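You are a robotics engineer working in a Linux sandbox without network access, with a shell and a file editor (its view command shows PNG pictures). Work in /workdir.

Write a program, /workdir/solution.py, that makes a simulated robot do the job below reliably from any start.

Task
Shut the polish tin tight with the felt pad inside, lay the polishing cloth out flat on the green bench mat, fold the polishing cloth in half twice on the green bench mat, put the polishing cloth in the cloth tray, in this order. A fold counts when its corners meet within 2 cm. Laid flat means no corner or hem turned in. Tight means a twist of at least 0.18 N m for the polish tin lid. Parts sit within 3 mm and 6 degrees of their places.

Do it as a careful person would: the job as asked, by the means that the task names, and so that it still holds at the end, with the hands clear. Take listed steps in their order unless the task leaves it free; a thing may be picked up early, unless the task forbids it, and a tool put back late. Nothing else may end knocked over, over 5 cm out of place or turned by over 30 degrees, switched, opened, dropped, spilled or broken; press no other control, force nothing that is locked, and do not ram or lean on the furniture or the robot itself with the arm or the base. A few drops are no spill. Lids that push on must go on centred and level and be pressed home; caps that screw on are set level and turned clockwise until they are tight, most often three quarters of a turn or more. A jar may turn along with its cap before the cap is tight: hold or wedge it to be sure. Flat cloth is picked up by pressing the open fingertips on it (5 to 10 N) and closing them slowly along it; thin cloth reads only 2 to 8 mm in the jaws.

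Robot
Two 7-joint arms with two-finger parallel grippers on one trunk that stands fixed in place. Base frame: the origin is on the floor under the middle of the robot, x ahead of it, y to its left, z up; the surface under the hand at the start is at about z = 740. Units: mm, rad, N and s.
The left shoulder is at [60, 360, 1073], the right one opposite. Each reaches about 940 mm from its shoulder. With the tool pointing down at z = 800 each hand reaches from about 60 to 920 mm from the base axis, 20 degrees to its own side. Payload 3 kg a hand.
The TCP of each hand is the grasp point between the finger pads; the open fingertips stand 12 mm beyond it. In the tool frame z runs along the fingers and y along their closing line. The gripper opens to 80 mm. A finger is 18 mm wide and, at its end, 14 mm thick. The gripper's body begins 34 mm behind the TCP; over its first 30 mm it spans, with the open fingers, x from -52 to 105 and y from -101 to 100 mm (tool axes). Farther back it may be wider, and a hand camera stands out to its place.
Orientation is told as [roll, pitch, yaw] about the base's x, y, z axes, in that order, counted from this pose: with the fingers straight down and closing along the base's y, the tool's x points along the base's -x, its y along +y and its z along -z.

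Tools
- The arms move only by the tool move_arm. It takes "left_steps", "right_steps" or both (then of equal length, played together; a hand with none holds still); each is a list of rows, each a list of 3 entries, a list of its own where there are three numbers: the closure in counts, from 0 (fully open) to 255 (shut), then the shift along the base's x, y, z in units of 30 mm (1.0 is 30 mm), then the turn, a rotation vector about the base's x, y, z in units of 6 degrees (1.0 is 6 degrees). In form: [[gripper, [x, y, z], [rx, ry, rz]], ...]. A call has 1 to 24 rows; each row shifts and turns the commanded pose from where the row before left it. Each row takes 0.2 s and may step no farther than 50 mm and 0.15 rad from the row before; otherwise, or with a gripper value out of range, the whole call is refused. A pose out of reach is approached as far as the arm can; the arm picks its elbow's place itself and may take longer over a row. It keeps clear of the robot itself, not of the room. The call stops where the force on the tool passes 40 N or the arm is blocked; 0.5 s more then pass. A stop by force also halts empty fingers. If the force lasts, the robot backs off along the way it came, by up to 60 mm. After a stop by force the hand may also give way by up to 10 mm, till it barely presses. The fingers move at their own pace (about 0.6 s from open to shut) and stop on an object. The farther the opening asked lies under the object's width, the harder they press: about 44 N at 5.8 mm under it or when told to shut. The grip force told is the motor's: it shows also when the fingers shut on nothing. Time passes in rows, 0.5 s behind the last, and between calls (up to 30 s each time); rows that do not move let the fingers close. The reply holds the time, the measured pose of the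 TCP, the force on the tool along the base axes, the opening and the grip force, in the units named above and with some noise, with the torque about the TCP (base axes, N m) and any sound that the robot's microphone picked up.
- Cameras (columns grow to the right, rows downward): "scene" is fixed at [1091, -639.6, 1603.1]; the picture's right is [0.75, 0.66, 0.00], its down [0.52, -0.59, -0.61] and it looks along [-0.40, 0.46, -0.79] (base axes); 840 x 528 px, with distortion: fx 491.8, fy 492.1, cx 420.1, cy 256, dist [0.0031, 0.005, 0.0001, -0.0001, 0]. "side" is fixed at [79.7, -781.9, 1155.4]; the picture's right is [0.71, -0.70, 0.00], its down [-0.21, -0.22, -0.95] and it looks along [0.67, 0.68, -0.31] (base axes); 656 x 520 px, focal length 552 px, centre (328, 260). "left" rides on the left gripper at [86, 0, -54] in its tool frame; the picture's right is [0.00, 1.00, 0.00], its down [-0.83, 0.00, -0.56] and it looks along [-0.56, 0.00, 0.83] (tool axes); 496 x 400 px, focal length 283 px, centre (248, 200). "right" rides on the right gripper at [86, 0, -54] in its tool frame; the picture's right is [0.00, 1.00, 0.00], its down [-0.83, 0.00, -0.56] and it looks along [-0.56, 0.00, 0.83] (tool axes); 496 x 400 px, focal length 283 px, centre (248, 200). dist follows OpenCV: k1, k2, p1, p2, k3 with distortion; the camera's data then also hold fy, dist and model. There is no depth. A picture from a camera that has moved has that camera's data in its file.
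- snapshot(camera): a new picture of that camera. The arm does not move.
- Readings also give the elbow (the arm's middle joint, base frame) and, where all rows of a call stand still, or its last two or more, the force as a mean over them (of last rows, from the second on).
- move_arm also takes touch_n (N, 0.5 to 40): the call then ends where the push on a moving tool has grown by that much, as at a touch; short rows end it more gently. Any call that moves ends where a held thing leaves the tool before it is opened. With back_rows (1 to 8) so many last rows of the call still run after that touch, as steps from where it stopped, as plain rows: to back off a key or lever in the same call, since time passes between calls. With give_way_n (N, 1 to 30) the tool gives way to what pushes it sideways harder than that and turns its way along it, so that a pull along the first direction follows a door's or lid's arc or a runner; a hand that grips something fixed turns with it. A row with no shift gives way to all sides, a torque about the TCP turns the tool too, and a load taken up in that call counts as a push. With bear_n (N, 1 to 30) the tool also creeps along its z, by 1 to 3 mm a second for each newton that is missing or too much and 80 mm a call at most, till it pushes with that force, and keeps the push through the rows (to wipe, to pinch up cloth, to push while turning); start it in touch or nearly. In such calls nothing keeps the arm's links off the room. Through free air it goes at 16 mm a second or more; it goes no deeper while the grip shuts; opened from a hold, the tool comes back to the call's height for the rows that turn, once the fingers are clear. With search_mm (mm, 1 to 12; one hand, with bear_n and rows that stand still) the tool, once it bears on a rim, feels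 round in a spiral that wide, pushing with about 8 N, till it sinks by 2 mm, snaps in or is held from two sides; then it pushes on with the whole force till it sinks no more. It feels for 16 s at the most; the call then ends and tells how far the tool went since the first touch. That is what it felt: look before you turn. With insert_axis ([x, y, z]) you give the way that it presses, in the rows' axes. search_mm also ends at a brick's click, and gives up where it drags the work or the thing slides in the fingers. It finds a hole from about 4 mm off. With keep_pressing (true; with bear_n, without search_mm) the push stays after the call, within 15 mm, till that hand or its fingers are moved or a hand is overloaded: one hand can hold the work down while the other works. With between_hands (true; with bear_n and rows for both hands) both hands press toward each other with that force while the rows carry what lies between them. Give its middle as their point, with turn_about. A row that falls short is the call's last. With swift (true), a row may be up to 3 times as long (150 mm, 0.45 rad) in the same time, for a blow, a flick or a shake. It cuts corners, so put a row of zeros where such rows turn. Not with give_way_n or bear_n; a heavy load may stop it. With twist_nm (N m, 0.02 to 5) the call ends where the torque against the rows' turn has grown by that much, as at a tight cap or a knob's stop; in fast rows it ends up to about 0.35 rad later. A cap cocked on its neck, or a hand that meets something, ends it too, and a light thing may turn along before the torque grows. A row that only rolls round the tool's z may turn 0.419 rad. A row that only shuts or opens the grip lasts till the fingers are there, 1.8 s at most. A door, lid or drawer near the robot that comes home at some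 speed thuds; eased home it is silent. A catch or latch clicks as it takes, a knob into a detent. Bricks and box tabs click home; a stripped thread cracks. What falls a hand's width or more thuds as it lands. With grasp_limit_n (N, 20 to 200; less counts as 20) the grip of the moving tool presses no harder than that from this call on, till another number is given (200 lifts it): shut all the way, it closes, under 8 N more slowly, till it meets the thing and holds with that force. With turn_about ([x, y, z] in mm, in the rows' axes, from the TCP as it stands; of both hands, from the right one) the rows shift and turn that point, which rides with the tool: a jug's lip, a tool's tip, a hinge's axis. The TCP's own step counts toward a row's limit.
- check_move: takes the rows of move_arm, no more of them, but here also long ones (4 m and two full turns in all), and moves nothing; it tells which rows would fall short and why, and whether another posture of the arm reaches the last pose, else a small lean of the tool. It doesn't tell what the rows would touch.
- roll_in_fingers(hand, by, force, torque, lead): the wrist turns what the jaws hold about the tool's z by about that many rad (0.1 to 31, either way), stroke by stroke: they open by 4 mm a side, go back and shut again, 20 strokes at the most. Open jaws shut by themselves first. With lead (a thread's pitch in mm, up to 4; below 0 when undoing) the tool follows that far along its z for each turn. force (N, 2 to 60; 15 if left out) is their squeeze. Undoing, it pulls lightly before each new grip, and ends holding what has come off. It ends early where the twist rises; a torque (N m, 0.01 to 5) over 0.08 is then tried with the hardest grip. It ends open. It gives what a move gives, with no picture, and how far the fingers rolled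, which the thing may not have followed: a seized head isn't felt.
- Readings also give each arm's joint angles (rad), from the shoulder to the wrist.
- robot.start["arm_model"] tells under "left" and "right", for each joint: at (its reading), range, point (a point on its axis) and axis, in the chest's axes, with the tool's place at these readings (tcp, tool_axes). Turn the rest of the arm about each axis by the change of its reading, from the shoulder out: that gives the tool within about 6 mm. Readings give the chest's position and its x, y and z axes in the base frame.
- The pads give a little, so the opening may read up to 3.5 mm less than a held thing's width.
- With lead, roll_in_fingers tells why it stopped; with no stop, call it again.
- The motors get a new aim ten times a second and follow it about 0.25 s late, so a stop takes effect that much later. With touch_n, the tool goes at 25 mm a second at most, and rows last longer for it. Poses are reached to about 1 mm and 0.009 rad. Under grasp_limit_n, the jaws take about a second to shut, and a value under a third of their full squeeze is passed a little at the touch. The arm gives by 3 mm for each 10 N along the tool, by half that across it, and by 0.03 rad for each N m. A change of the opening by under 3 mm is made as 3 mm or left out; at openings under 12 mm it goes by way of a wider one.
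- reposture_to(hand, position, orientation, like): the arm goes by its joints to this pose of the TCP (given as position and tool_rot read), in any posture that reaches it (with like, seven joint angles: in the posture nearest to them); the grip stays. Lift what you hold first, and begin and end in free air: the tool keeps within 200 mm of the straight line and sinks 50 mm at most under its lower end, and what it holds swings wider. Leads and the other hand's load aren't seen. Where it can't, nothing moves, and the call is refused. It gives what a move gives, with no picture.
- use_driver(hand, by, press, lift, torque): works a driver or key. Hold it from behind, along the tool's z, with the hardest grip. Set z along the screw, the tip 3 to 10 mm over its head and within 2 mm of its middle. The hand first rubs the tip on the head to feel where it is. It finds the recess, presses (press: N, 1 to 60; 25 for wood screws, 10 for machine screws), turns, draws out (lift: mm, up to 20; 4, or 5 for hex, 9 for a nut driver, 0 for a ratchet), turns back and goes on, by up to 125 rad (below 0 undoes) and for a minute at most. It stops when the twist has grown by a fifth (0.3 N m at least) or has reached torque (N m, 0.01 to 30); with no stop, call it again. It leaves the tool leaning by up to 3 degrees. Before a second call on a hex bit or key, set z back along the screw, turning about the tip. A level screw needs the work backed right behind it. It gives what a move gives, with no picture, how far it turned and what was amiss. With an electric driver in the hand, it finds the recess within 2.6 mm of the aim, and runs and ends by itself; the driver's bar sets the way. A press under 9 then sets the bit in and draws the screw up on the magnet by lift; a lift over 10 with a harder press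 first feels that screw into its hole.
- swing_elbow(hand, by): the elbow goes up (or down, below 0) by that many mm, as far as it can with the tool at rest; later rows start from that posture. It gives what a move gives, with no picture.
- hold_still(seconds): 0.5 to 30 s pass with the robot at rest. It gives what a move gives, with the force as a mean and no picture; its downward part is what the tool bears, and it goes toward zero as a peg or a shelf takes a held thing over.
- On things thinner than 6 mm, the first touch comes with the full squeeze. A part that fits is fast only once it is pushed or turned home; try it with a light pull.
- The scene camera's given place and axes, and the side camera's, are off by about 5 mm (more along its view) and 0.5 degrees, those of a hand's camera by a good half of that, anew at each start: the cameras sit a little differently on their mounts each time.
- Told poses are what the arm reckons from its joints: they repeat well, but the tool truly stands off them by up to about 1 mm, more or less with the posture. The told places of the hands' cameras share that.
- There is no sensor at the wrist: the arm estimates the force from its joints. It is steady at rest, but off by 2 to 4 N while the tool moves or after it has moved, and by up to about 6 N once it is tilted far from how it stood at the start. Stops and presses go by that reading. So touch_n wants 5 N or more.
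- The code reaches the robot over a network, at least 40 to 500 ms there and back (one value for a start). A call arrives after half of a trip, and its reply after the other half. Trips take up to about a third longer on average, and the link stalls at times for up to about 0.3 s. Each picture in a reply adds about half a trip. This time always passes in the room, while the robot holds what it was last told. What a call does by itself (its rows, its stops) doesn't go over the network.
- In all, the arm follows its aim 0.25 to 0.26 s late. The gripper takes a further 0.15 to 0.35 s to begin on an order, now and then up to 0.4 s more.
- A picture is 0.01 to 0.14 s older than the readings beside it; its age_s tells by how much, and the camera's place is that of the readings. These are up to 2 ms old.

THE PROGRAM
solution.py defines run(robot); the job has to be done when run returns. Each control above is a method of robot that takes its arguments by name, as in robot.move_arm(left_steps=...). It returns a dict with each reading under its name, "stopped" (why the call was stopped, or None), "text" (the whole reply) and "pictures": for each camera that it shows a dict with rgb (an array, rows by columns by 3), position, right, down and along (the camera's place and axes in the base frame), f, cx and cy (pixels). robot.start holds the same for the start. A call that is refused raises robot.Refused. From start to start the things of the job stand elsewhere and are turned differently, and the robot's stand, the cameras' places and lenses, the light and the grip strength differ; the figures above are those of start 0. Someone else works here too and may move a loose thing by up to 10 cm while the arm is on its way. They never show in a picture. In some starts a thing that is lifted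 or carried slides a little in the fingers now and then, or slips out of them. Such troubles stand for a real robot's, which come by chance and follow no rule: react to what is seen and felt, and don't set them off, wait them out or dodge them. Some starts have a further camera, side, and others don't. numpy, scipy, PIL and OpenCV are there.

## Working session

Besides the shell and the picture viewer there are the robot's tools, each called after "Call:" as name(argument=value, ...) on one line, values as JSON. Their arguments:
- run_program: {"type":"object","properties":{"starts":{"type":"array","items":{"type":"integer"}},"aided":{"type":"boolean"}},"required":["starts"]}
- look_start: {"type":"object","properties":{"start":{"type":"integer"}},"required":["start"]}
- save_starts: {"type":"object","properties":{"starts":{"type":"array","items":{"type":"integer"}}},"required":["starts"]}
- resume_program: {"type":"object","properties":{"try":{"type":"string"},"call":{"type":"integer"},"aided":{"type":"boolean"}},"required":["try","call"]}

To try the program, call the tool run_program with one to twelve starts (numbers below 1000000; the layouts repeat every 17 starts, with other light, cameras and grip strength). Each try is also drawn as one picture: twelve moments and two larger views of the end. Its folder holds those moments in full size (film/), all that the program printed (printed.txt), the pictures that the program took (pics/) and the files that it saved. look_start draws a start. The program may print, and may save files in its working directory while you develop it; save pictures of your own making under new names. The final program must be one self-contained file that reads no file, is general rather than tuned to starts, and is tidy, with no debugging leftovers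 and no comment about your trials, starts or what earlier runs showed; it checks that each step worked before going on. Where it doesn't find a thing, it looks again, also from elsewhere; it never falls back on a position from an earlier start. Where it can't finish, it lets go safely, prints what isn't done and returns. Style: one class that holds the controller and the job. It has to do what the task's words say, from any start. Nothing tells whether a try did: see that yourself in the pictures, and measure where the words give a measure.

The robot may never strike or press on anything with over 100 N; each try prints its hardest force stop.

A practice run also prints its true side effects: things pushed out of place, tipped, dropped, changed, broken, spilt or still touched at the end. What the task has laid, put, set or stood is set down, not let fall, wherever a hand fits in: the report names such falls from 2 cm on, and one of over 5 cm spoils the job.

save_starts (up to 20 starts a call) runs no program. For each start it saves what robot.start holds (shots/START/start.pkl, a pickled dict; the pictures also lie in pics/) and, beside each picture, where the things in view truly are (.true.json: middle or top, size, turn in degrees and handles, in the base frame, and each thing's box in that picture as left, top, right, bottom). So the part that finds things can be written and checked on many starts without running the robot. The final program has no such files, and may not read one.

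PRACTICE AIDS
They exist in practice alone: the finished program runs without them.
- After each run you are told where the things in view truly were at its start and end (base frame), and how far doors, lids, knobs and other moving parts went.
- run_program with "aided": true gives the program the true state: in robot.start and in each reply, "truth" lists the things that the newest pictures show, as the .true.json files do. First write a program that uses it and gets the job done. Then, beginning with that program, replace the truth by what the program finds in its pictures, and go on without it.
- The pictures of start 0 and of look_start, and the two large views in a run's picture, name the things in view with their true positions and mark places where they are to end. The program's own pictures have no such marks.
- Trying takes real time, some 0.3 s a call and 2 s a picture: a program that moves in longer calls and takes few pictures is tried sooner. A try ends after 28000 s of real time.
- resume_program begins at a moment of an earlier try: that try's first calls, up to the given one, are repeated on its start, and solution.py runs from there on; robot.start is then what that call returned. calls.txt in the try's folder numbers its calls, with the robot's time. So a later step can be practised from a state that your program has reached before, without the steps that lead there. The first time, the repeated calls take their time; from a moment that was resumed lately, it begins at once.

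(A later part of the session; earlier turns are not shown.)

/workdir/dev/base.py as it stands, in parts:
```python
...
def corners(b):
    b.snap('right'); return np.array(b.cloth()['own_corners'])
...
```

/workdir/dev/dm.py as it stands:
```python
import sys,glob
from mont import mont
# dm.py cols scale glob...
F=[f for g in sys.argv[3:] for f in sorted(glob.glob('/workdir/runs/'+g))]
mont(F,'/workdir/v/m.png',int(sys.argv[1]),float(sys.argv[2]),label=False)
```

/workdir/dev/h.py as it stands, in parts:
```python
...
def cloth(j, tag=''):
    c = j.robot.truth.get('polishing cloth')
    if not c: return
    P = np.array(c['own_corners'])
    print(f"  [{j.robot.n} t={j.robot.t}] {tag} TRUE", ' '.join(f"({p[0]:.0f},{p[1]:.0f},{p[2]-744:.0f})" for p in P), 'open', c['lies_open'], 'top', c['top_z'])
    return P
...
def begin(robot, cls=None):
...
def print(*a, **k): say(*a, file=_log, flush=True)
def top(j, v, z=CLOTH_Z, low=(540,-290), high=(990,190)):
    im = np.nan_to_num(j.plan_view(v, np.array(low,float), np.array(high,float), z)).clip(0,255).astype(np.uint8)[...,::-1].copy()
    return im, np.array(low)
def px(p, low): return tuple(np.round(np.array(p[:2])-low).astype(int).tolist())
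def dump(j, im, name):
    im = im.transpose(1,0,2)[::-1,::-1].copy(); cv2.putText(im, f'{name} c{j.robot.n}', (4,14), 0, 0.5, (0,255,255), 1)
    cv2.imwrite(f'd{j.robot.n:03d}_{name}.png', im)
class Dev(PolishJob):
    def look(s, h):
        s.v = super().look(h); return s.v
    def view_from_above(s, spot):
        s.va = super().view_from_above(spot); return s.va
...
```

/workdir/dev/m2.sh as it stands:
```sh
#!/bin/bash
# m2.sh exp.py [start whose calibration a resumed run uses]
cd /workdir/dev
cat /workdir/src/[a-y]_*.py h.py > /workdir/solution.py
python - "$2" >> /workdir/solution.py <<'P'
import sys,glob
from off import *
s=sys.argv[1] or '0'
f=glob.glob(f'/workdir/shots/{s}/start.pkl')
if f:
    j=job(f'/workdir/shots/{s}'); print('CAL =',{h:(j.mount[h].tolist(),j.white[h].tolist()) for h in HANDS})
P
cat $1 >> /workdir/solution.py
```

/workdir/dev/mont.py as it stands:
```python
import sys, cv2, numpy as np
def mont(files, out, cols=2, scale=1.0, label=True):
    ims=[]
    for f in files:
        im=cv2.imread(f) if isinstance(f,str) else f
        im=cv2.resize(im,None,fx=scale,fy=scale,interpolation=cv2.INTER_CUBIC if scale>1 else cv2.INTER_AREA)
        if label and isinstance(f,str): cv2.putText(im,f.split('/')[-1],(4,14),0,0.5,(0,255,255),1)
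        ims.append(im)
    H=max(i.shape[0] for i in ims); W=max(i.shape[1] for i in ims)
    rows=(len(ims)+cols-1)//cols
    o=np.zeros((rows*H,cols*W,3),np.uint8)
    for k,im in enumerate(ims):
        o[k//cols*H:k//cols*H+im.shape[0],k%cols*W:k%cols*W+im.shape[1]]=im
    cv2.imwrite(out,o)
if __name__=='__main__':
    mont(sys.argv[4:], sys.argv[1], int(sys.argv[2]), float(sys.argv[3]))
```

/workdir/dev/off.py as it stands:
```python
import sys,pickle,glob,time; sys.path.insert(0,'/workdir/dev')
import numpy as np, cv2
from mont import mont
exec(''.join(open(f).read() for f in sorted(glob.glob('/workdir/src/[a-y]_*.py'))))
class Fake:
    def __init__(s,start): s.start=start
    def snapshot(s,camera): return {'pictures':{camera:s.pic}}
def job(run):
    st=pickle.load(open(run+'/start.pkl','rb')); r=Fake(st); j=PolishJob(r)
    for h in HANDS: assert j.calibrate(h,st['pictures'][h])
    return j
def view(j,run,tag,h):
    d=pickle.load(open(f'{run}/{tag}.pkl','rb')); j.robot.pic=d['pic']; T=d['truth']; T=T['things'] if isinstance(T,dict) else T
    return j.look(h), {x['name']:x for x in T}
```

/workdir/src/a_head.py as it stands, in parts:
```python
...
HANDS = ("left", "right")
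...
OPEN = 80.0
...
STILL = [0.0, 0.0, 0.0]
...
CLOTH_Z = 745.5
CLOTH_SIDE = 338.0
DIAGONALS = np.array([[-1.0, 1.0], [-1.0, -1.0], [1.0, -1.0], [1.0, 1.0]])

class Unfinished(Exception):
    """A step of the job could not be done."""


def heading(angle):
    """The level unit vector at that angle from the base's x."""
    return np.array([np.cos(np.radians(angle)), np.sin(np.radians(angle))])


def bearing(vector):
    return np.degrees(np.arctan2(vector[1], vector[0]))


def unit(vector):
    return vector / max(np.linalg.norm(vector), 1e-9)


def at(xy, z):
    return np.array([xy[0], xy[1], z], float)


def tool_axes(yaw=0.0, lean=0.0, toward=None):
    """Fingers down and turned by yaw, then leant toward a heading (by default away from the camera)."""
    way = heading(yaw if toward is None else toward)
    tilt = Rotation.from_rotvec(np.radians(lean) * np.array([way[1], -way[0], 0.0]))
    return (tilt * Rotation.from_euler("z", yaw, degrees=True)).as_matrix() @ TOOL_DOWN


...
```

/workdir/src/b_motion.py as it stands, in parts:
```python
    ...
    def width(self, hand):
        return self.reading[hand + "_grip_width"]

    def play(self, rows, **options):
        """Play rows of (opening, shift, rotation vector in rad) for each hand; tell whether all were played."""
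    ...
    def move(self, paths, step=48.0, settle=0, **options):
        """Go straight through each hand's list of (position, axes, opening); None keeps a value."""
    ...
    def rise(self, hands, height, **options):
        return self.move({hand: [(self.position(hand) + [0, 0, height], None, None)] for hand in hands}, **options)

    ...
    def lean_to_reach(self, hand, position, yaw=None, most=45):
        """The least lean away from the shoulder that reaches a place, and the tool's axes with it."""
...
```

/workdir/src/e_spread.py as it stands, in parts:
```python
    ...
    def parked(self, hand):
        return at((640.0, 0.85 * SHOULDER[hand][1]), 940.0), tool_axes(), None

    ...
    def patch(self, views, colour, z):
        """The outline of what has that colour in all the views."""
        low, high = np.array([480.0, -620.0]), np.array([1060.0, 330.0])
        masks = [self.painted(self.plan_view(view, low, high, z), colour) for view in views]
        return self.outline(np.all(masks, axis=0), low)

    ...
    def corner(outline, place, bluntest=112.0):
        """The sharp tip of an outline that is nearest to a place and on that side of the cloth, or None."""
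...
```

Call:
run_program(starts=[2,3,4,5,6,7], aided=true)

```text
start 2: the program ran to its end; ended at 131 s after 70 calls; force stops 0; side effects: none; picture: runs/058_start2/film.png
truly, at the start (base frame, mm): polish tin middle [633.0, 241.0, 760.0], turned -107.0 degrees; felt pad middle [719.0, 248.0, 746.0], turned -114.0 degrees; polish tin lid middle [827.0, 230.0, 746.0], turned -102.0 degrees; polishing cloth middle [765.0, -29.0, 759.0], its own corners [[660.0, 30.0, 745.0], [696.0, -147.0, 745.0], [853.0, -96.0, 745.0], [822.0, 88.0, 745.0]], 33% lying open; green bench mat top [765.0, -50.0, 744.0], turned -90.0 degrees; cloth tray top [765.0, -415.0, 744.0], turned -90.0 degrees; cloth tray middle [765.0, -415.0, 755.0], turned -90.0 degrees
truly, at the end (base frame, mm): polish tin middle [633.0, 241.0, 760.0], turned -107.0 degrees; felt pad middle [719.0, 248.0, 746.0], turned -114.0 degrees; polish tin lid middle [827.0, 230.0, 746.0], turned -102.0 degrees; polishing cloth middle [742.0, -29.0, 745.0], its own corners [[570.0, 143.0, 745.0], [573.0, -197.0, 745.0], [909.0, -197.0, 745.0], [907.0, 135.0, 745.0]], 98% lying open; green bench mat top [765.0, -50.0, 744.0], turned -90.0 degrees; cloth tray top [765.0, -415.0, 744.0], turned -90.0 degrees

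start 3: the program ran to its end; ended at 108 s after 55 calls; force stops 0; side effects: none; picture: runs/058_start3/film.png
truly, at the start (base frame, mm): polish tin middle [674.0, 214.0, 760.0], turned -89.0 degrees; felt pad middle [747.0, 285.0, 746.0], turned -83.0 degrees; polish tin lid middle [827.0, 219.0, 746.0], turned -91.0 degrees; polishing cloth middle [765.0, -29.0, 759.0], its own corners [[660.0, 30.0, 745.0], [696.0, -147.0, 745.0], [853.0, -96.0, 745.0], [822.0, 88.0, 745.0]], 33% lying open; green bench mat top [765.0, -50.0, 744.0], turned -90.0 degrees; cloth tray top [765.0, -415.0, 744.0], turned -90.0 degrees; cloth tray middle [765.0, -415.0, 755.0], turned -90.0 degrees
truly, at the end (base frame, mm): polish tin middle [674.0, 214.0, 760.0], turned -89.0 degrees; felt pad middle [747.0, 285.0, 746.0], turned -83.0 degrees; polish tin lid middle [827.0, 219.0, 746.0], turned -91.0 degrees; polishing cloth middle [743.0, -32.0, 745.0], its own corners [[568.0, 142.0, 745.0], [571.0, -198.0, 745.0], [911.0, -199.0, 745.0], [907.0, 134.0, 745.0]], 100% lying open; green bench mat top [765.0, -50.0, 744.0], turned -90.0 degrees; cloth tray top [765.0, -415.0, 744.0], turned -90.0 degrees

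start 4: the program ran to its end; ended at 98 s after 50 calls; force stops 0; side effects: none; picture: runs/058_start4/film.png
truly, at the start (base frame, mm): polish tin middle [658.0, 248.0, 760.0], turned -102.0 degrees; felt pad middle [732.0, 352.0, 746.0], turned -63.0 degrees; polish tin lid middle [756.0, 230.0, 746.0], turned -118.0 degrees; polishing cloth middle [765.0, -29.0, 759.0], its own corners [[660.0, 30.0, 745.0], [696.0, -147.0, 745.0], [853.0, -96.0, 745.0], [822.0, 88.0, 745.0]], 33% lying open; green bench mat top [765.0, -50.0, 744.0], turned -90.0 degrees; cloth tray top [765.0, -415.0, 744.0], turned -90.0 degrees; cloth tray middle [765.0, -415.0, 755.0], turned -90.0 degrees
truly, at the end (base frame, mm): polish tin middle [658.0, 248.0, 760.0], turned -102.0 degrees; felt pad middle [732.0, 352.0, 746.0], turned -63.0 degrees; polish tin lid middle [756.0, 230.0, 746.0], turned -118.0 degrees; polishing cloth middle [745.0, -31.0, 745.0], its own corners [[567.0, 142.0, 745.0], [576.0, -198.0, 745.0], [911.0, -198.0, 745.0], [908.0, 140.0, 745.0]], 100% lying open; green bench mat top [765.0, -50.0, 744.0], turned -90.0 degrees; cloth tray top [765.0, -415.0, 744.0], turned -90.0 degrees

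start 5: the program ran to its end; ended at 221 s after 90 calls; force stops 0; side effects: none; picture: runs/058_start5/film.png
truly, at the start (base frame, mm): polish tin middle [634.0, 258.0, 760.0], turned -80.0 degrees; felt pad middle [857.0, 350.0, 746.0], turned -60.0 degrees; polish tin lid middle [848.0, 232.0, 746.0], turned -92.0 degrees; polishing cloth middle [765.0, -29.0, 759.0], its own corners [[660.0, 30.0, 745.0], [696.0, -147.0, 745.0], [853.0, -96.0, 745.0], [822.0, 88.0, 745.0]], 33% lying open; green bench mat top [765.0, -50.0, 744.0], turned -90.0 degrees; cloth tray top [765.0, -415.0, 744.0], turned -90.0 degrees; cloth tray middle [765.0, -415.0, 755.0], turned -90.0 degrees
truly, at the end (base frame, mm): polish tin middle [634.0, 258.0, 760.0], turned -80.0 degrees; felt pad middle [857.0, 350.0, 746.0], turned -60.0 degrees; polish tin lid middle [848.0, 232.0, 746.0], turned -92.0 degrees; polishing cloth middle [744.0, -34.0, 745.0], its own corners [[571.0, 143.0, 745.0], [574.0, -198.0, 745.0], [909.0, -200.0, 745.0], [908.0, 136.0, 745.0]], 100% lying open; green bench mat top [765.0, -50.0, 744.0], turned -90.0 degrees; cloth tray top [765.0, -415.0, 744.0], turned -90.0 degrees; cloth tray middle [765.0, -415.0, 755.0], turned -90.0 degrees

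start 6: the program ran to its end; ended at 118 s after 60 calls; force stops 0; side effects: none; picture: runs/058_start6/film.png
truly, at the start (base frame, mm): polish tin middle [665.0, 236.0, 760.0], turned -109.0 degrees; felt pad middle [769.0, 316.0, 746.0], turned -82.0 degrees; polish tin lid middle [804.0, 225.0, 746.0], turned -89.0 degrees; polishing cloth middle [765.0, -29.0, 759.0], its own corners [[660.0, 30.0, 745.0], [696.0, -147.0, 745.0], [853.0, -96.0, 745.0], [822.0, 88.0, 745.0]], 33% lying open; green bench mat top [765.0, -50.0, 744.0], turned -90.0 degrees; cloth tray top [765.0, -415.0, 744.0], turned -90.0 degrees; cloth tray middle [765.0, -415.0, 755.0], turned -90.0 degrees
truly, at the end (base frame, mm): polish tin middle [665.0, 236.0, 760.0], turned -109.0 degrees; felt pad middle [769.0, 316.0, 746.0], turned -82.0 degrees; polish tin lid middle [804.0, 225.0, 746.0], turned -89.0 degrees; polishing cloth middle [744.0, -33.0, 746.0], its own corners [[570.0, 142.0, 745.0], [574.0, -199.0, 745.0], [911.0, -201.0, 745.0], [909.0, 133.0, 745.0]], 100% lying open; green bench mat top [765.0, -50.0, 744.0], turned -90.0 degrees; cloth tray top [765.0, -415.0, 744.0], turned -90.0 degrees

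start 7: the program ran to its end; ended at 125 s after 60 calls; force stops 0; side effects: none; picture: runs/058_start7/film.png
truly, at the start (base frame, mm): polish tin middle [677.0, 254.0, 760.0], turned -60.0 degrees; felt pad middle [742.0, 377.0, 746.0], turned -62.0 degrees; polish tin lid middle [825.0, 229.0, 746.0], turned -93.0 degrees; polishing cloth middle [765.0, -29.0, 759.0], its own corners [[660.0, 30.0, 745.0], [696.0, -147.0, 745.0], [853.0, -96.0, 745.0], [822.0, 88.0, 745.0]], 33% lying open; green bench mat top [765.0, -50.0, 744.0], turned -90.0 degrees; cloth tray top [765.0, -415.0, 744.0], turned -90.0 degrees; cloth tray middle [765.0, -415.0, 755.0], turned -90.0 degrees
truly, at the end (base frame, mm): polish tin middle [677.0, 254.0, 760.0], turned -60.0 degrees; felt pad middle [742.0, 377.0, 746.0], turned -62.0 degrees; polish tin lid middle [825.0, 229.0, 746.0], turned -93.0 degrees; polishing cloth middle [743.0, -30.0, 746.0], its own corners [[568.0, 143.0, 745.0], [575.0, -198.0, 745.0], [912.0, -194.0, 745.0], [908.0, 137.0, 745.0]], 99% lying open; green bench mat top [765.0, -50.0, 744.0], turned -90.0 degrees; cloth tray top [765.0, -415.0, 744.0], turned -90.0 degrees
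```

```bash
cd /workdir/dev; for s in 2 3 4 5 6 7; do echo $s $(grep -h TRUE ../runs/058_start$s/log.txt | sed 's/.*open //; s/ top.*//') OOR $(grep -c OOR ../runs/058_start$s/log.txt); done; python - <<'E'
import cv2,glob
from mont import mont
ims=[]
for s in range(2,8):
    F=sorted(glob.glob(f'/workdir/runs/058_start{s}/d*.png'))
    ims+=[cv2.imread(f) for f in F[2:7]+F[-1:]]
mont(ims,'../v/m.png',6,0.5)
E
```

```text
2 0.33 0.51 0.63 0.73 0.9 0.94 0.94 0.98 0.98 0.98 0.99 0.99 0.98 OOR 0
3 0.33 0.51 0.62 0.71 0.88 0.91 0.95 0.98 1.0 1.0 OOR 0
4 0.33 0.52 0.64 0.73 0.88 0.91 0.97 1.0 1.0 OOR 0
5 0.33 0.51 0.51 0.63 0.72 0.87 0.9 0.97 0.97 0.98 1.0 1.0 1.0 1.0 1.0 1.0 OOR 0
6 0.33 0.51 0.64 0.74 0.89 0.92 0.95 1.0 1.0 1.0 1.0 OOR 1
7 0.33 0.52 0.65 0.74 0.91 0.9 0.92 0.95 0.99 0.99 0.99 OOR 0
```

View /workdir/v/m.png

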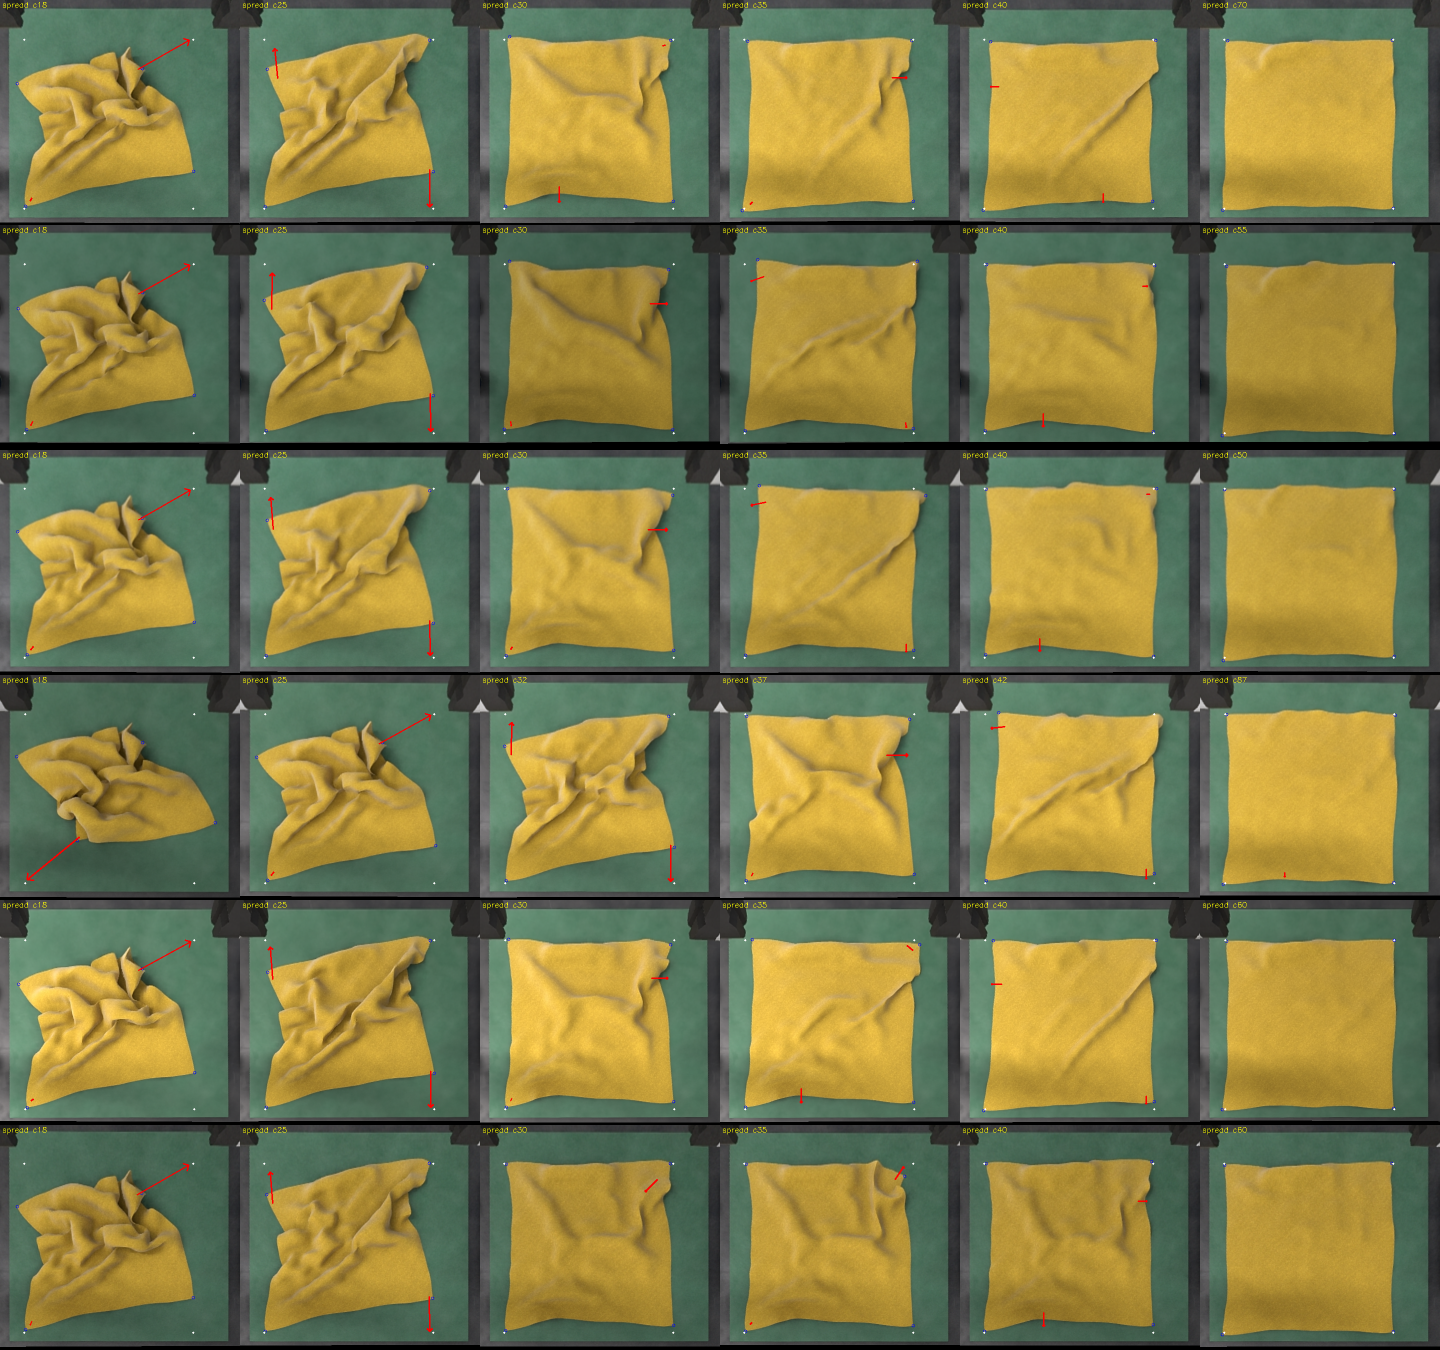

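```bash
cd /workdir/src; cat > f_fold.py <<'E'
    # --------------------------------------------------------------- folding

    def pair(self, middle, z, angle, half, left_lean=0.0):
        """Poses of both hands at the ends of a line, fingers closing across it and cameras outside."""
        poses = {}
        for hand, yaw in (("left", angle - 180.0), ("right", angle)):
            position = at(middle - half * heading(yaw), z)
            leant = hand == "left" and left_lean
            poses[hand] = (position, tool_axes(yaw, left_lean) if leant else self.lean_to_reach(hand, position, yaw)[1], None)
        return poses

    def carry(self, pairs, **options):
        return self.move({hand: [poses[hand] for poses in pairs] for hand in HANDS}, **options)

    def ends_seen(self, hand, ends):
        """The cloth's outline in a hand's camera, and its tips nearest to where two corners are expected."""
        outline = self.patch([self.look(hand)], "yellow", CLOTH_Z)
        tips = [self.corner(outline, end, 125.0) for end in ends]
        return outline, np.array([end if tip is None or np.linalg.norm(tip - end) > 15.0 else tip
                                  for end, tip in zip(ends, tips)])

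    @staticmethod
    def edge_on(outline, spot, way):
        """Where a line through a spot crosses the outline, nearest to that spot."""
        aside = np.abs((outline - spot) @ [-way[1], way[0]])
        along = (outline - spot) @ way
        return spot + way * np.median(along[(aside < 30.0) & (np.abs(along) < 40.0)])

    def pinch(self, grips, opening):
        """Press the open fingertips on the cloth and close them along it; grips maps a hand to (spot, axes)."""
        self.move({hand: [(at(spot, 790.0), axes, opening)] for hand, (spot, axes) in grips.items()})
        self.move({hand: [(at(spot, 765.0), axes, opening)] for hand, (spot, axes) in grips.items()})
        rows = [(opening, STILL, STILL)] * 6 + [(0.0, STILL, STILL)]
        return self.play({hand: rows for hand in grips}, bear_n=8.0, insert_axis=[0, 0, -1], grasp_limit_n=200)

    def lay_over(self, crease, angle, way, half, left_lean=0.0):
        """Draw the hanging cloth over the mat, so that its layers trail out taut, and let go at the crease."""
        poses = [self.pair(crease - way * back, z, angle, half, left_lean) for back, z in LAY_PATH]
        if not (self.carry(poses[:1], step=25.0, settle=3) and self.carry(poses[1:], step=18.0)):
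            return False
        self.move({hand: [(None, None, 22.0)] for hand in HANDS}, settle=1)
        self.rise(HANDS, 60.0)
        return True

    def fold_across(self, corners):
        hems = {"left": corners[[0, 3]], "right": corners[[1, 2]]}
        middle, line = corners.mean(0), hems["left"].mean(0) - hems["right"].mean(0)
        hover = self.pair(middle, 905.0, bearing(line), CLOTH_SIDE / 2 - 10.0)
        self.move({hand: [(*hover[hand][:2], OPEN)] for hand in HANDS}, settle=2)
        spots = {}
        for hand, inward in (("left", -unit(line)), ("right", unit(line))):
            outline, ends = self.ends_seen(hand, hems[hand])
            spots[hand] = self.edge_on(outline, ends.mean(0) + unit(ends[0] - ends[1]) * MARGIN / 2, inward) + 16.0 * inward
        middle, line = (spots["left"] + spots["right"]) / 2, spots["left"] - spots["right"]
        angle, half = bearing(line), np.linalg.norm(line) / 2
        self.pinch({"left": (spots["left"], tool_axes(angle - 180.0)), "right": (spots["right"], tool_axes(angle))}, 54.0)
        self.carry([self.pair(middle, z, angle, half + TENSION) for z in (850.0, 945.0)], step=25.0)
        way = heading(-SKEW)
        crease = np.array([self.mat[0, 0] + 175.0, self.mat[:, 1].mean()]) + way * CLOTH_SIDE / 4
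        self.lay_over(crease, 90.0 - SKEW, way, half + TENSION)
        return crease

E
python - <<'E'
s=open('a_head.py').read().replace('\n\nclass Unf','''MARGIN = 10.0
TENSION = 1.0
SKEW = 18.0
LAY_PATH = ((220.0, 935.0), (210.0, 915.0), (160.0, 888.0), (105.0, 848.0), (60.0, 808.0), (30.0, 778.0), (18.0, 768.0))


class Unf'''); open('a_head.py','w').write(s)
E
cd ../dev; cat >> h.py <<'E'
    def pinch(s, grips, opening):
        ok = super().pinch(grips, opening); print('  pinch', {h: (g[0], s.position(h), s.width(h)) for h, g in grips.items()}); return ok
    def ends_seen(s, hand, ends):
        o, e = super().ends_seen(hand, ends); print('  ends', hand, ends.ravel(), e.ravel()); return o, e
def gaps(P, d):
    n = np.array([-d[1], d[0]]); f = lambda a, b: np.array([(P[a,:2]-P[b,:2])@d, (P[a,:2]-P[b,:2])@n])
    print('     top-bottom (inward, leftward): left', f(0,3), 'right', f(1,2), 'max all %.0f' % max(np.linalg.norm(a-b) for a in P for b in P))
def survey(j, name, d=None):
    v = j.view_from_above(np.array([765,-50.])); P = cloth(j, name); im, low = top(j, v)
    if P is not None:
        for p, c in zip(P, ((255,0,0),(0,0,255),(255,0,255),(255,255,0))): cv2.circle(im, px(p,low), 2, c, 1)
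        if d is not None: gaps(P, d)
    dump(j, im, name); return v
def shot(j, cam, name):
    p = j.robot.snapshot(camera=cam)['pictures'][cam]; im = p['rgb'][...,::-1]
    cv2.imwrite(f'd{j.robot.n:03d}_{name}.png', cv2.resize(im, None, fx=480/im.shape[1], fy=480/im.shape[1], interpolation=cv2.INTER_AREA))
E
cat > e48.py <<'E'
def run(robot):
    j = begin(robot, Dev); j.mat=np.array([[555,-270],[977,172.]])
    o=j.patch([j.view_from_above(np.array([765,-50.]))],'yellow',CLOTH_Z); cloth(j)
    c=np.array([j.corner(o,o.mean(0)+d*170) for d in DIAGONALS])
    F=j.fold_across(c); d=heading(-SKEW); survey(j,'fold1',d)
    H=F-d*172
    j.move({'right':[j.parked('right')],'left':[(at(H+d*10,860),tool_axes(-SKEW,10),OPEN)]}); shot(j,'left','hem')
    j.move({'left':[(at(H+d*6,810),tool_axes(-SKEW,22),OPEN)]}); shot(j,'left','hem')
E
./m2.sh e48.py 3
```

```text
(no output)
```

Call:
resume_program(try="058_start3", call=55, aided=true)

```text
start 3: the program ran to its end; ended at 142 s after 19 calls; force stops 0; side effects: none; picture: runs/059_start3/film.png
truly, at the start (base frame, mm): polish tin middle [674.0, 214.0, 760.0], turned -89.0 degrees; felt pad middle [747.0, 285.0, 746.0], turned -83.0 degrees; polish tin lid middle [827.0, 219.0, 746.0], turned -91.0 degrees; polishing cloth middle [765.0, -29.0, 759.0], its own corners [[660.0, 30.0, 745.0], [696.0, -147.0, 745.0], [853.0, -96.0, 745.0], [822.0, 88.0, 745.0]], 33% lying open; green bench mat top [765.0, -50.0, 744.0], turned -90.0 degrees; cloth tray top [765.0, -415.0, 744.0], turned -90.0 degrees; cloth tray middle [765.0, -415.0, 755.0], turned -90.0 degrees
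truly, at the end (base frame, mm): polish tin middle [674.0, 214.0, 760.0], turned -89.0 degrees; felt pad middle [747.0, 285.0, 746.0], turned -83.0 degrees; polish tin lid middle [827.0, 219.0, 746.0], turned -91.0 degrees; polishing cloth middle [730.0, -44.0, 747.0], its own corners [[746.0, 151.0, 745.0], [603.0, -160.0, 747.0], [598.0, -190.0, 745.0], [699.0, 137.0, 745.0]], 56% lying open; green bench mat top [765.0, -50.0, 744.0], turned -90.0 degrees; cloth tray top [765.0, -415.0, 744.0], turned -90.0 degrees; cloth tray middle [765.0, -415.0, 755.0], turned -90.0 degrees
```

```bash
cd /workdir/dev; cat ../runs/059_start3/log.txt | cut -c1-250; python dm.py 3 1.15 '059_start3/d*.png'
```

```text
  [2 t=109.9]  TRUE (568,142,1) (571,-198,1) (911,-199,1) (907,134,1) open 1.0 top 761.0
  ends left [568.4 144.8 907.6 135.8] [568.3 143.7 904.6 134.8]
  ends right [ 573.5 -198.9  910.6 -198.8] [ 571.4 -197.8  911.6 -198.8]
  pinch {'left': (array([731.7, 119.3]), array([733. , 118. , 757.6]), 2.4), 'right': (array([ 736.3, -185.2]), array([ 737.8, -185. ,  758.7]), 3.2)}
  [15 t=137.9] fold1 TRUE (746,151,1) (603,-160,3) (598,-190,1) (699,137,1) open 0.56 top 763.0
     top-bottom (inward, leftward): left [40.4 27.8] right [-4.5 30.1] max all 372
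```

View /workdir/v/m.png

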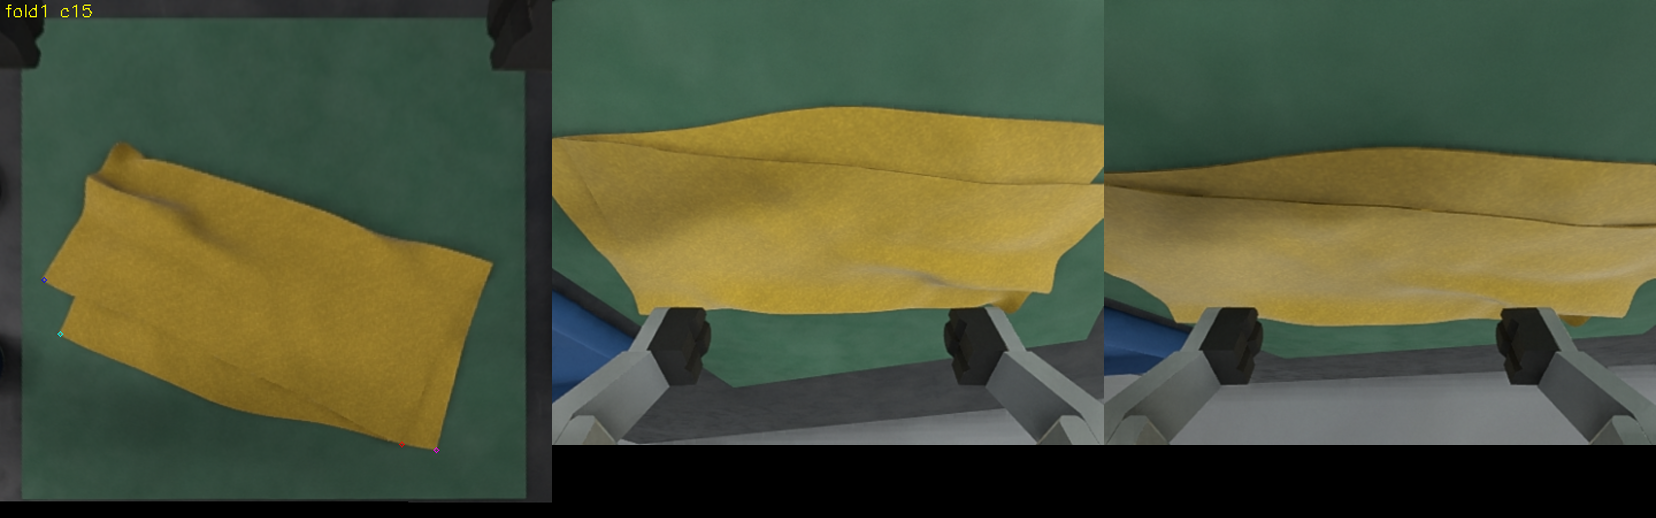

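```bash
cd /workdir/dev; cat ../runs/059_start3/calls.txt | tail -20 | tr '\n' ';'; cat > e49.py <<'E'
class D2(Dev):
    def lay_over(s, crease, angle, way, half, left_lean=0.0):
        shot(s,'side','up'); cloth(s,'up')
        for back, z in LAY_PATH:
            s.carry([s.pair(crease - way * back, z, angle, half, left_lean)], step=20.0)
            shot(s,'side','lay'); cloth(s,f'{back} {z}'); print('      ',[(s.position(h),s.width(h)) for h in HANDS])
        shot(s,'scene','lay')
        s.move({hand: [(None, None, 22.0)] for hand in HANDS}, settle=1); shot(s,'side','open'); cloth(s,'open')
        s.rise(HANDS, 60.0); shot(s,'side','open')
def run(robot):
    j = begin(robot, D2); j.mat=np.array([[555,-270],[977,172.]])
    o=j.patch([j.view_from_above(np.array([765,-50.]))],'yellow',CLOTH_Z); cloth(j)
    c=np.array([j.corner(o,o.mean(0)+d*170) for d in DIAGONALS])
    F=j.fold_across(c); d=heading(-SKEW); survey(j,'fold1',d)
E
python - <<'E'
s=open('h.py').read()
s=s.replace("im = p['rgb'][...,::-1]\n","im = p['rgb'][...,::-1]\n    if cam == 'side': im = im[200:470,130:490]\n    if cam == 'scene': im = im[110:420,300:660]\n")
open('h.py','w').write(s)
E
./m2.sh e49.py 3
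```

```text
55 108.3 s snapshot;56 109.9 s move_arm;57 109.9 s snapshot;58 113.8 s move_arm;59 113.9 s snapshot;60 114.2 s snapshot;61 115.4 s move_arm;62 116.3 s move_arm;63 123.1 s move_arm;64 125.2 s move_arm;65 128.0 s move_arm;66 132.2 s move_arm;67 133.6 s move_arm;68 134.6 s move_arm;69 137.9 s move_arm;70 138.0 s snapshot;71 141.1 s move_arm;72 141.1 s snapshot;73 142.1 s move_arm;74 142.2 s snapshot;
```

Call:
resume_program(try="058_start3", call=55, aided=true)

```text
start 3: the program ran to its end; ended at 144 s after 31 calls; force stops 0; side effects: none; picture: runs/060_start3/film.png
truly, at the start (base frame, mm): polish tin middle [674.0, 214.0, 760.0], turned -89.0 degrees; felt pad middle [747.0, 285.0, 746.0], turned -83.0 degrees; polish tin lid middle [827.0, 219.0, 746.0], turned -91.0 degrees; polishing cloth middle [765.0, -29.0, 759.0], its own corners [[660.0, 30.0, 745.0], [696.0, -147.0, 745.0], [853.0, -96.0, 745.0], [822.0, 88.0, 745.0]], 33% lying open; green bench mat top [765.0, -50.0, 744.0], turned -90.0 degrees; cloth tray top [765.0, -415.0, 744.0], turned -90.0 degrees; cloth tray middle [765.0, -415.0, 755.0], turned -90.0 degrees
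truly, at the end (base frame, mm): polish tin middle [674.0, 214.0, 760.0], turned -89.0 degrees; felt pad middle [747.0, 285.0, 746.0], turned -83.0 degrees; polish tin lid middle [827.0, 219.0, 746.0], turned -91.0 degrees; polishing cloth middle [732.0, -43.0, 747.0], its own corners [[747.0, 154.0, 745.0], [606.0, -158.0, 747.0], [599.0, -189.0, 745.0], [700.0, 137.0, 745.0]], 56% lying open; green bench mat top [765.0, -50.0, 744.0], turned -90.0 degrees; cloth tray top [765.0, -415.0, 744.0], turned -90.0 degrees
```

```bash
cd /workdir/dev; cat ../runs/060_start3/log.txt | cut -c1-250 | sed 's/array//g'; python dm.py 4 0.85 '060_start3/d*.png'
```

```text
  [2 t=109.9]  TRUE (568,142,1) (571,-198,1) (911,-199,1) (907,134,1) open 1.0 top 761.0
  ends left [568.4 144.8 906.6 135.8] [568.3 143.7 904.6 134.8]
  ends right [ 572.4 -198.8  912.8 -196.6] [ 571.4 -197.8  913.7 -197.7]
  pinch {'left': (([731.8, 119.3]), ([733.1, 117.7, 757.7]), 2.6), 'right': (([ 737.4, -185. ]), ([ 738.6, -184.6,  758.7]), 3.0)}
  [10 t=126.7] up TRUE (696,156,57) (734,-180,29) (728,-206,31) (735,131,20) open 0.11 top 941.0
  [12 t=129.4] 220.0 935.0 TRUE (633,184,53) (551,-145,24) (538,-170,27) (651,149,16) open 0.11 top 937.0
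       [(([648.7, 138.7, 935.2]), 1.9), (([ 553.7, -152.1,  935.2]), 2.9)]
  [14 t=130.5] 210.0 915.0 TRUE (651,178,33) (568,-151,4) (552,-174,7) (663,145,1) open 0.12 top 916.0
       [(([657.4, 135.4, 916.1]), 1.9), (([ 563.5, -156.1,  914.6]), 2.9)]
  [16 t=131.7] 160.0 888.0 TRUE (689,166,8) (569,-152,1) (574,-184,1) (663,145,1) open 0.21 top 890.0
       [(([705.2, 120.3, 887.4]), 1.9), (([ 611.4, -171.3,  888.1]), 2.9)]
  [18 t=133.3] 105.0 848.0 TRUE (697,163,1) (570,-153,1) (575,-184,1) (663,144,1) open 0.37 top 850.0
       [(([758.3, 103.7, 848.5]), 1.9), (([ 662.4, -188.6,  848.3]), 2.9)]
  [20 t=135.0] 60.0 808.0 TRUE (705,160,1) (577,-156,2) (575,-184,1) (671,143,1) open 0.48 top 810.0
       [(([800.4,  88.8, 807.7]), 1.9), (([ 706.4, -202.4,  808. ]), 2.9)]
  [22 t=136.2] 30.0 778.0 TRUE (728,156,1) (594,-159,2) (591,-187,1) (694,139,1) open 0.52 top 779.0
       [(([829.2,  79.6, 778. ]), 1.9), (([ 734.6, -211. ,  777.8]), 2.9)]
  [24 t=137.2] 18.0 768.0 TRUE (747,152,1) (605,-160,3) (598,-189,1) (700,137,1) open 0.54 top 770.0
       [(([840.6,  76.2, 769.4]), 1.9), (([ 745.8, -215. ,  768.3]), 2.9)]
  [27 t=138.8] open TRUE (747,154,1) (606,-158,3) (599,-189,1) (700,137,1) open 0.56 top 766.0
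  [31 t=143.4] fold1 TRUE (747,154,1) (606,-158,3) (599,-189,1) (700,137,1) open 0.56 top 765.0
     top-bottom (inward, leftward): left [39.4 30.7] right [-2.9 31.6] max all 374
```

View /workdir/v/m.png

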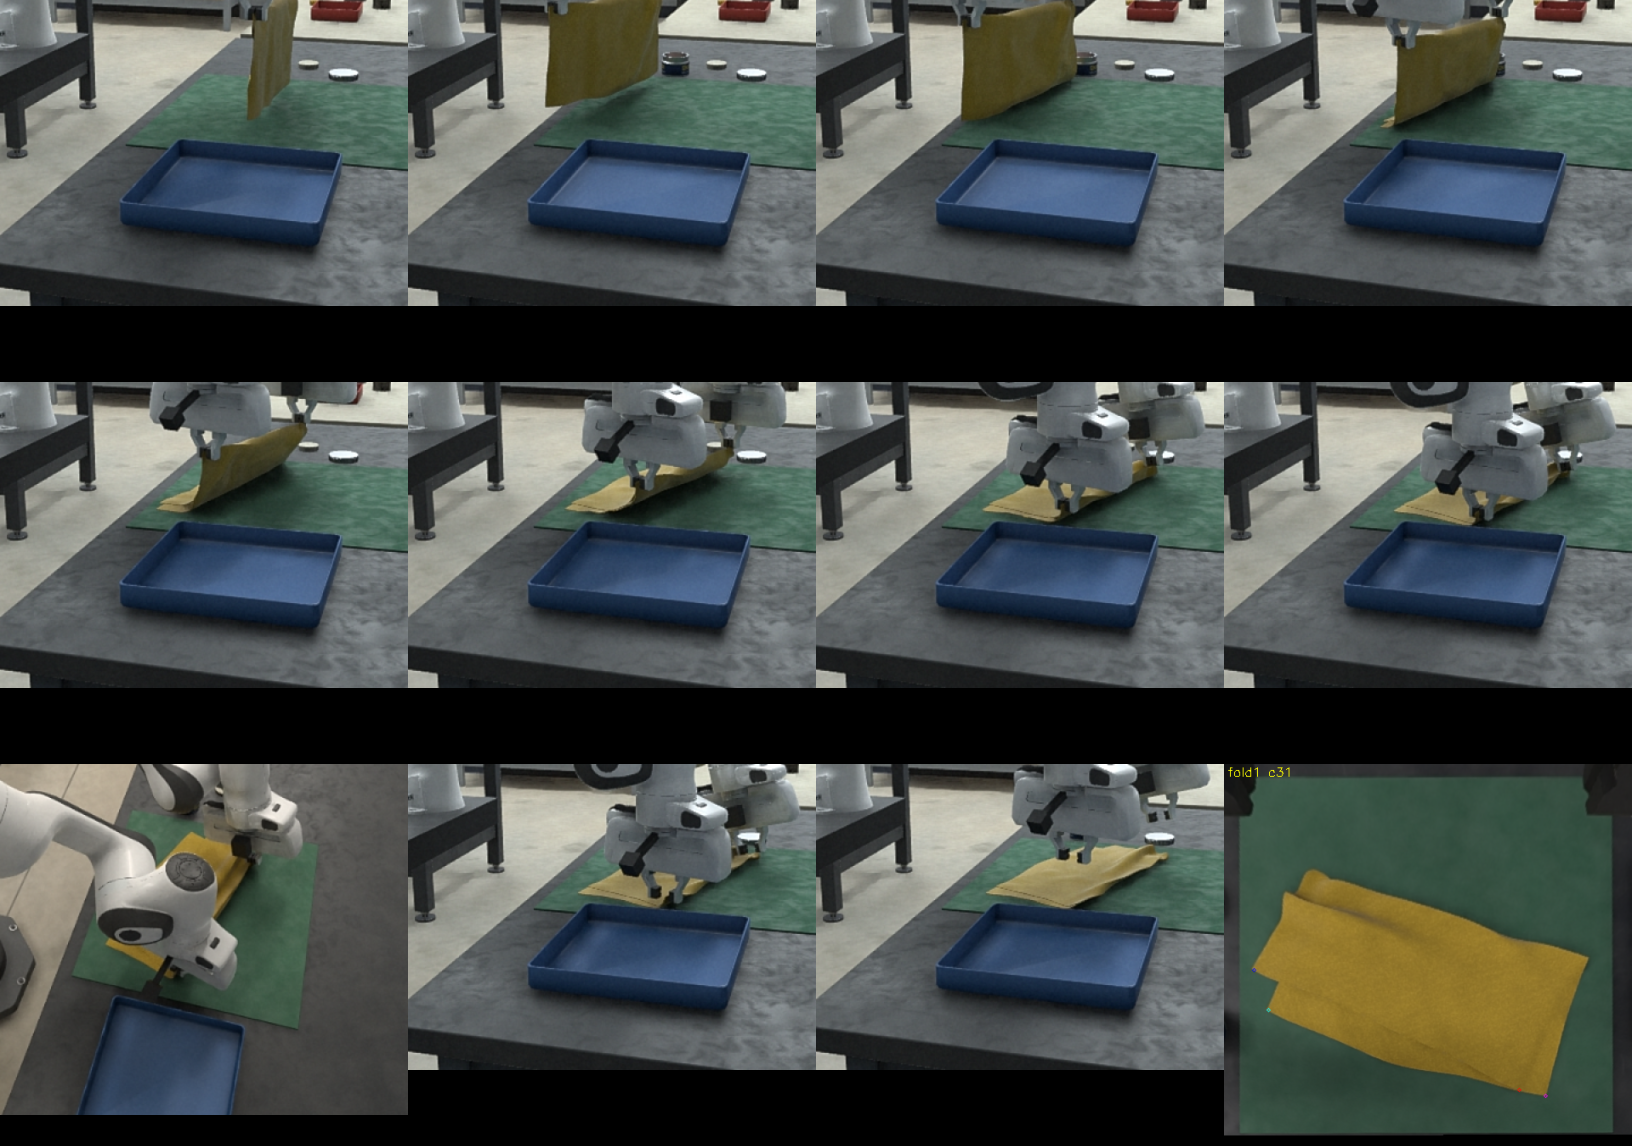

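```bash
cd /workdir/dev; cat > e50.py <<'E'
MARGIN=0.0
class D2(Dev):
    def pinch(s, grips, opening):
        s.move({hand: [(at(spot, 790.0), axes, opening)] for hand, (spot, axes) in grips.items()})
        s.move({hand: [(at(spot, 765.0), axes, opening)] for hand, (spot, axes) in grips.items()})
        print({h:g[0] for h,g in grips.items()})
        rows = [(opening, STILL, STILL)] * 6 + [(0.0, STILL, STILL)]
        s.play({hand: rows for hand in grips}, bear_n=8.0, insert_axis=[0, 0, -1], grasp_limit_n=200)
        print([(s.position(h),s.reading[h+'_tool_rot'],s.reading[h+'_moment'],s.width(h)) for h in HANDS])
        shot(s,'left','p'); shot(s,'right','p'); cloth(s,'pinched')
        s.rise(HANDS,40); shot(s,'left','p'); shot(s,'right','p'); cloth(s,'40')
    def lay_over(s,*a,**k):
        shot(s,'side','up'); cloth(s,'up'); return super().lay_over(*a,**k)
def run(robot):
    j = begin(robot, D2); j.mat=np.array([[555,-270],[977,172.]])
    o=j.patch([j.view_from_above(np.array([765,-50.]))],'yellow',CLOTH_Z); cloth(j)
    c=np.array([j.corner(o,o.mean(0)+d*170) for d in DIAGONALS])
    F=j.fold_across(c); d=heading(-SKEW); survey(j,'fold1',d)
E
./m2.sh e50.py 3
```

```text
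(no output)
```

Call:
resume_program(try="058_start3", call=55, aided=true)

```text
start 3: the program ran to its end; ended at 141 s after 21 calls; force stops 0; side effects: none; picture: runs/061_start3/film.png
truly, at the start (base frame, mm): polish tin middle [674.0, 214.0, 760.0], turned -89.0 degrees; felt pad middle [747.0, 285.0, 746.0], turned -83.0 degrees; polish tin lid middle [827.0, 219.0, 746.0], turned -91.0 degrees; polishing cloth middle [765.0, -29.0, 759.0], its own corners [[660.0, 30.0, 745.0], [696.0, -147.0, 745.0], [853.0, -96.0, 745.0], [822.0, 88.0, 745.0]], 33% lying open; green bench mat top [765.0, -50.0, 744.0], turned -90.0 degrees; cloth tray top [765.0, -415.0, 744.0], turned -90.0 degrees; cloth tray middle [765.0, -415.0, 755.0], turned -90.0 degrees
truly, at the end (base frame, mm): polish tin middle [674.0, 214.0, 760.0], turned -89.0 degrees; felt pad middle [747.0, 285.0, 746.0], turned -83.0 degrees; polish tin lid middle [827.0, 219.0, 746.0], turned -91.0 degrees; polishing cloth middle [730.0, -45.0, 746.0], its own corners [[714.0, 150.0, 747.0], [599.0, -172.0, 746.0], [601.0, -181.0, 745.0], [717.0, 138.0, 745.0]], 53% lying open; green bench mat top [765.0, -50.0, 744.0], turned -90.0 degrees; cloth tray top [765.0, -415.0, 744.0], turned -90.0 degrees
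```

```bash
cd /workdir/dev; cat ../runs/061_start3/log.txt | cut -c1-250 | sed 's/array//g'; python dm.py 3 1 '061_start3/d*.png'
```

```text
  [2 t=109.9]  TRUE (568,142,1) (571,-198,1) (911,-199,1) (907,134,1) open 1.0 top 761.0
  ends left [568.4 144.8 906.6 135.8] [568.3 143.7 904.6 134.8]
  ends right [ 572.4 -198.8  912.8 -196.6] [ 571.4 -197.8  913.7 -197.7]
{'left': ([736.8, 119.8]), 'right': ([ 742.4, -185.2])}
[(([737.3, 119.2, 757.3]), [-0.002, -0.005, -1.548], [0.05, 0.04, 0.09], 3.8), (([ 743. , -185. ,  758.8]), [-0.002, 0.002, 1.587], [0.04, -0.03, 0.21], 3.2)]
  [10 t=123.9] pinched TRUE (588,146,1) (593,-198,1) (893,-200,1) (888,137,1) open 0.91 top 761.0
  [13 t=125.4] 40 TRUE (594,145,1) (598,-197,1) (885,-199,1) (877,140,1) open 0.87 top 797.0
  [15 t=127.6] up TRUE (723,148,38) (732,-191,34) (732,-199,37) (737,139,40) open 0.08 top 947.0
  [21 t=140.7] fold1 TRUE (714,150,3) (599,-172,2) (601,-181,1) (717,138,1) open 0.53 top 761.0
     top-bottom (inward, leftward): left [-6.6 10.5] right [-4.7  7.9] max all 350
```

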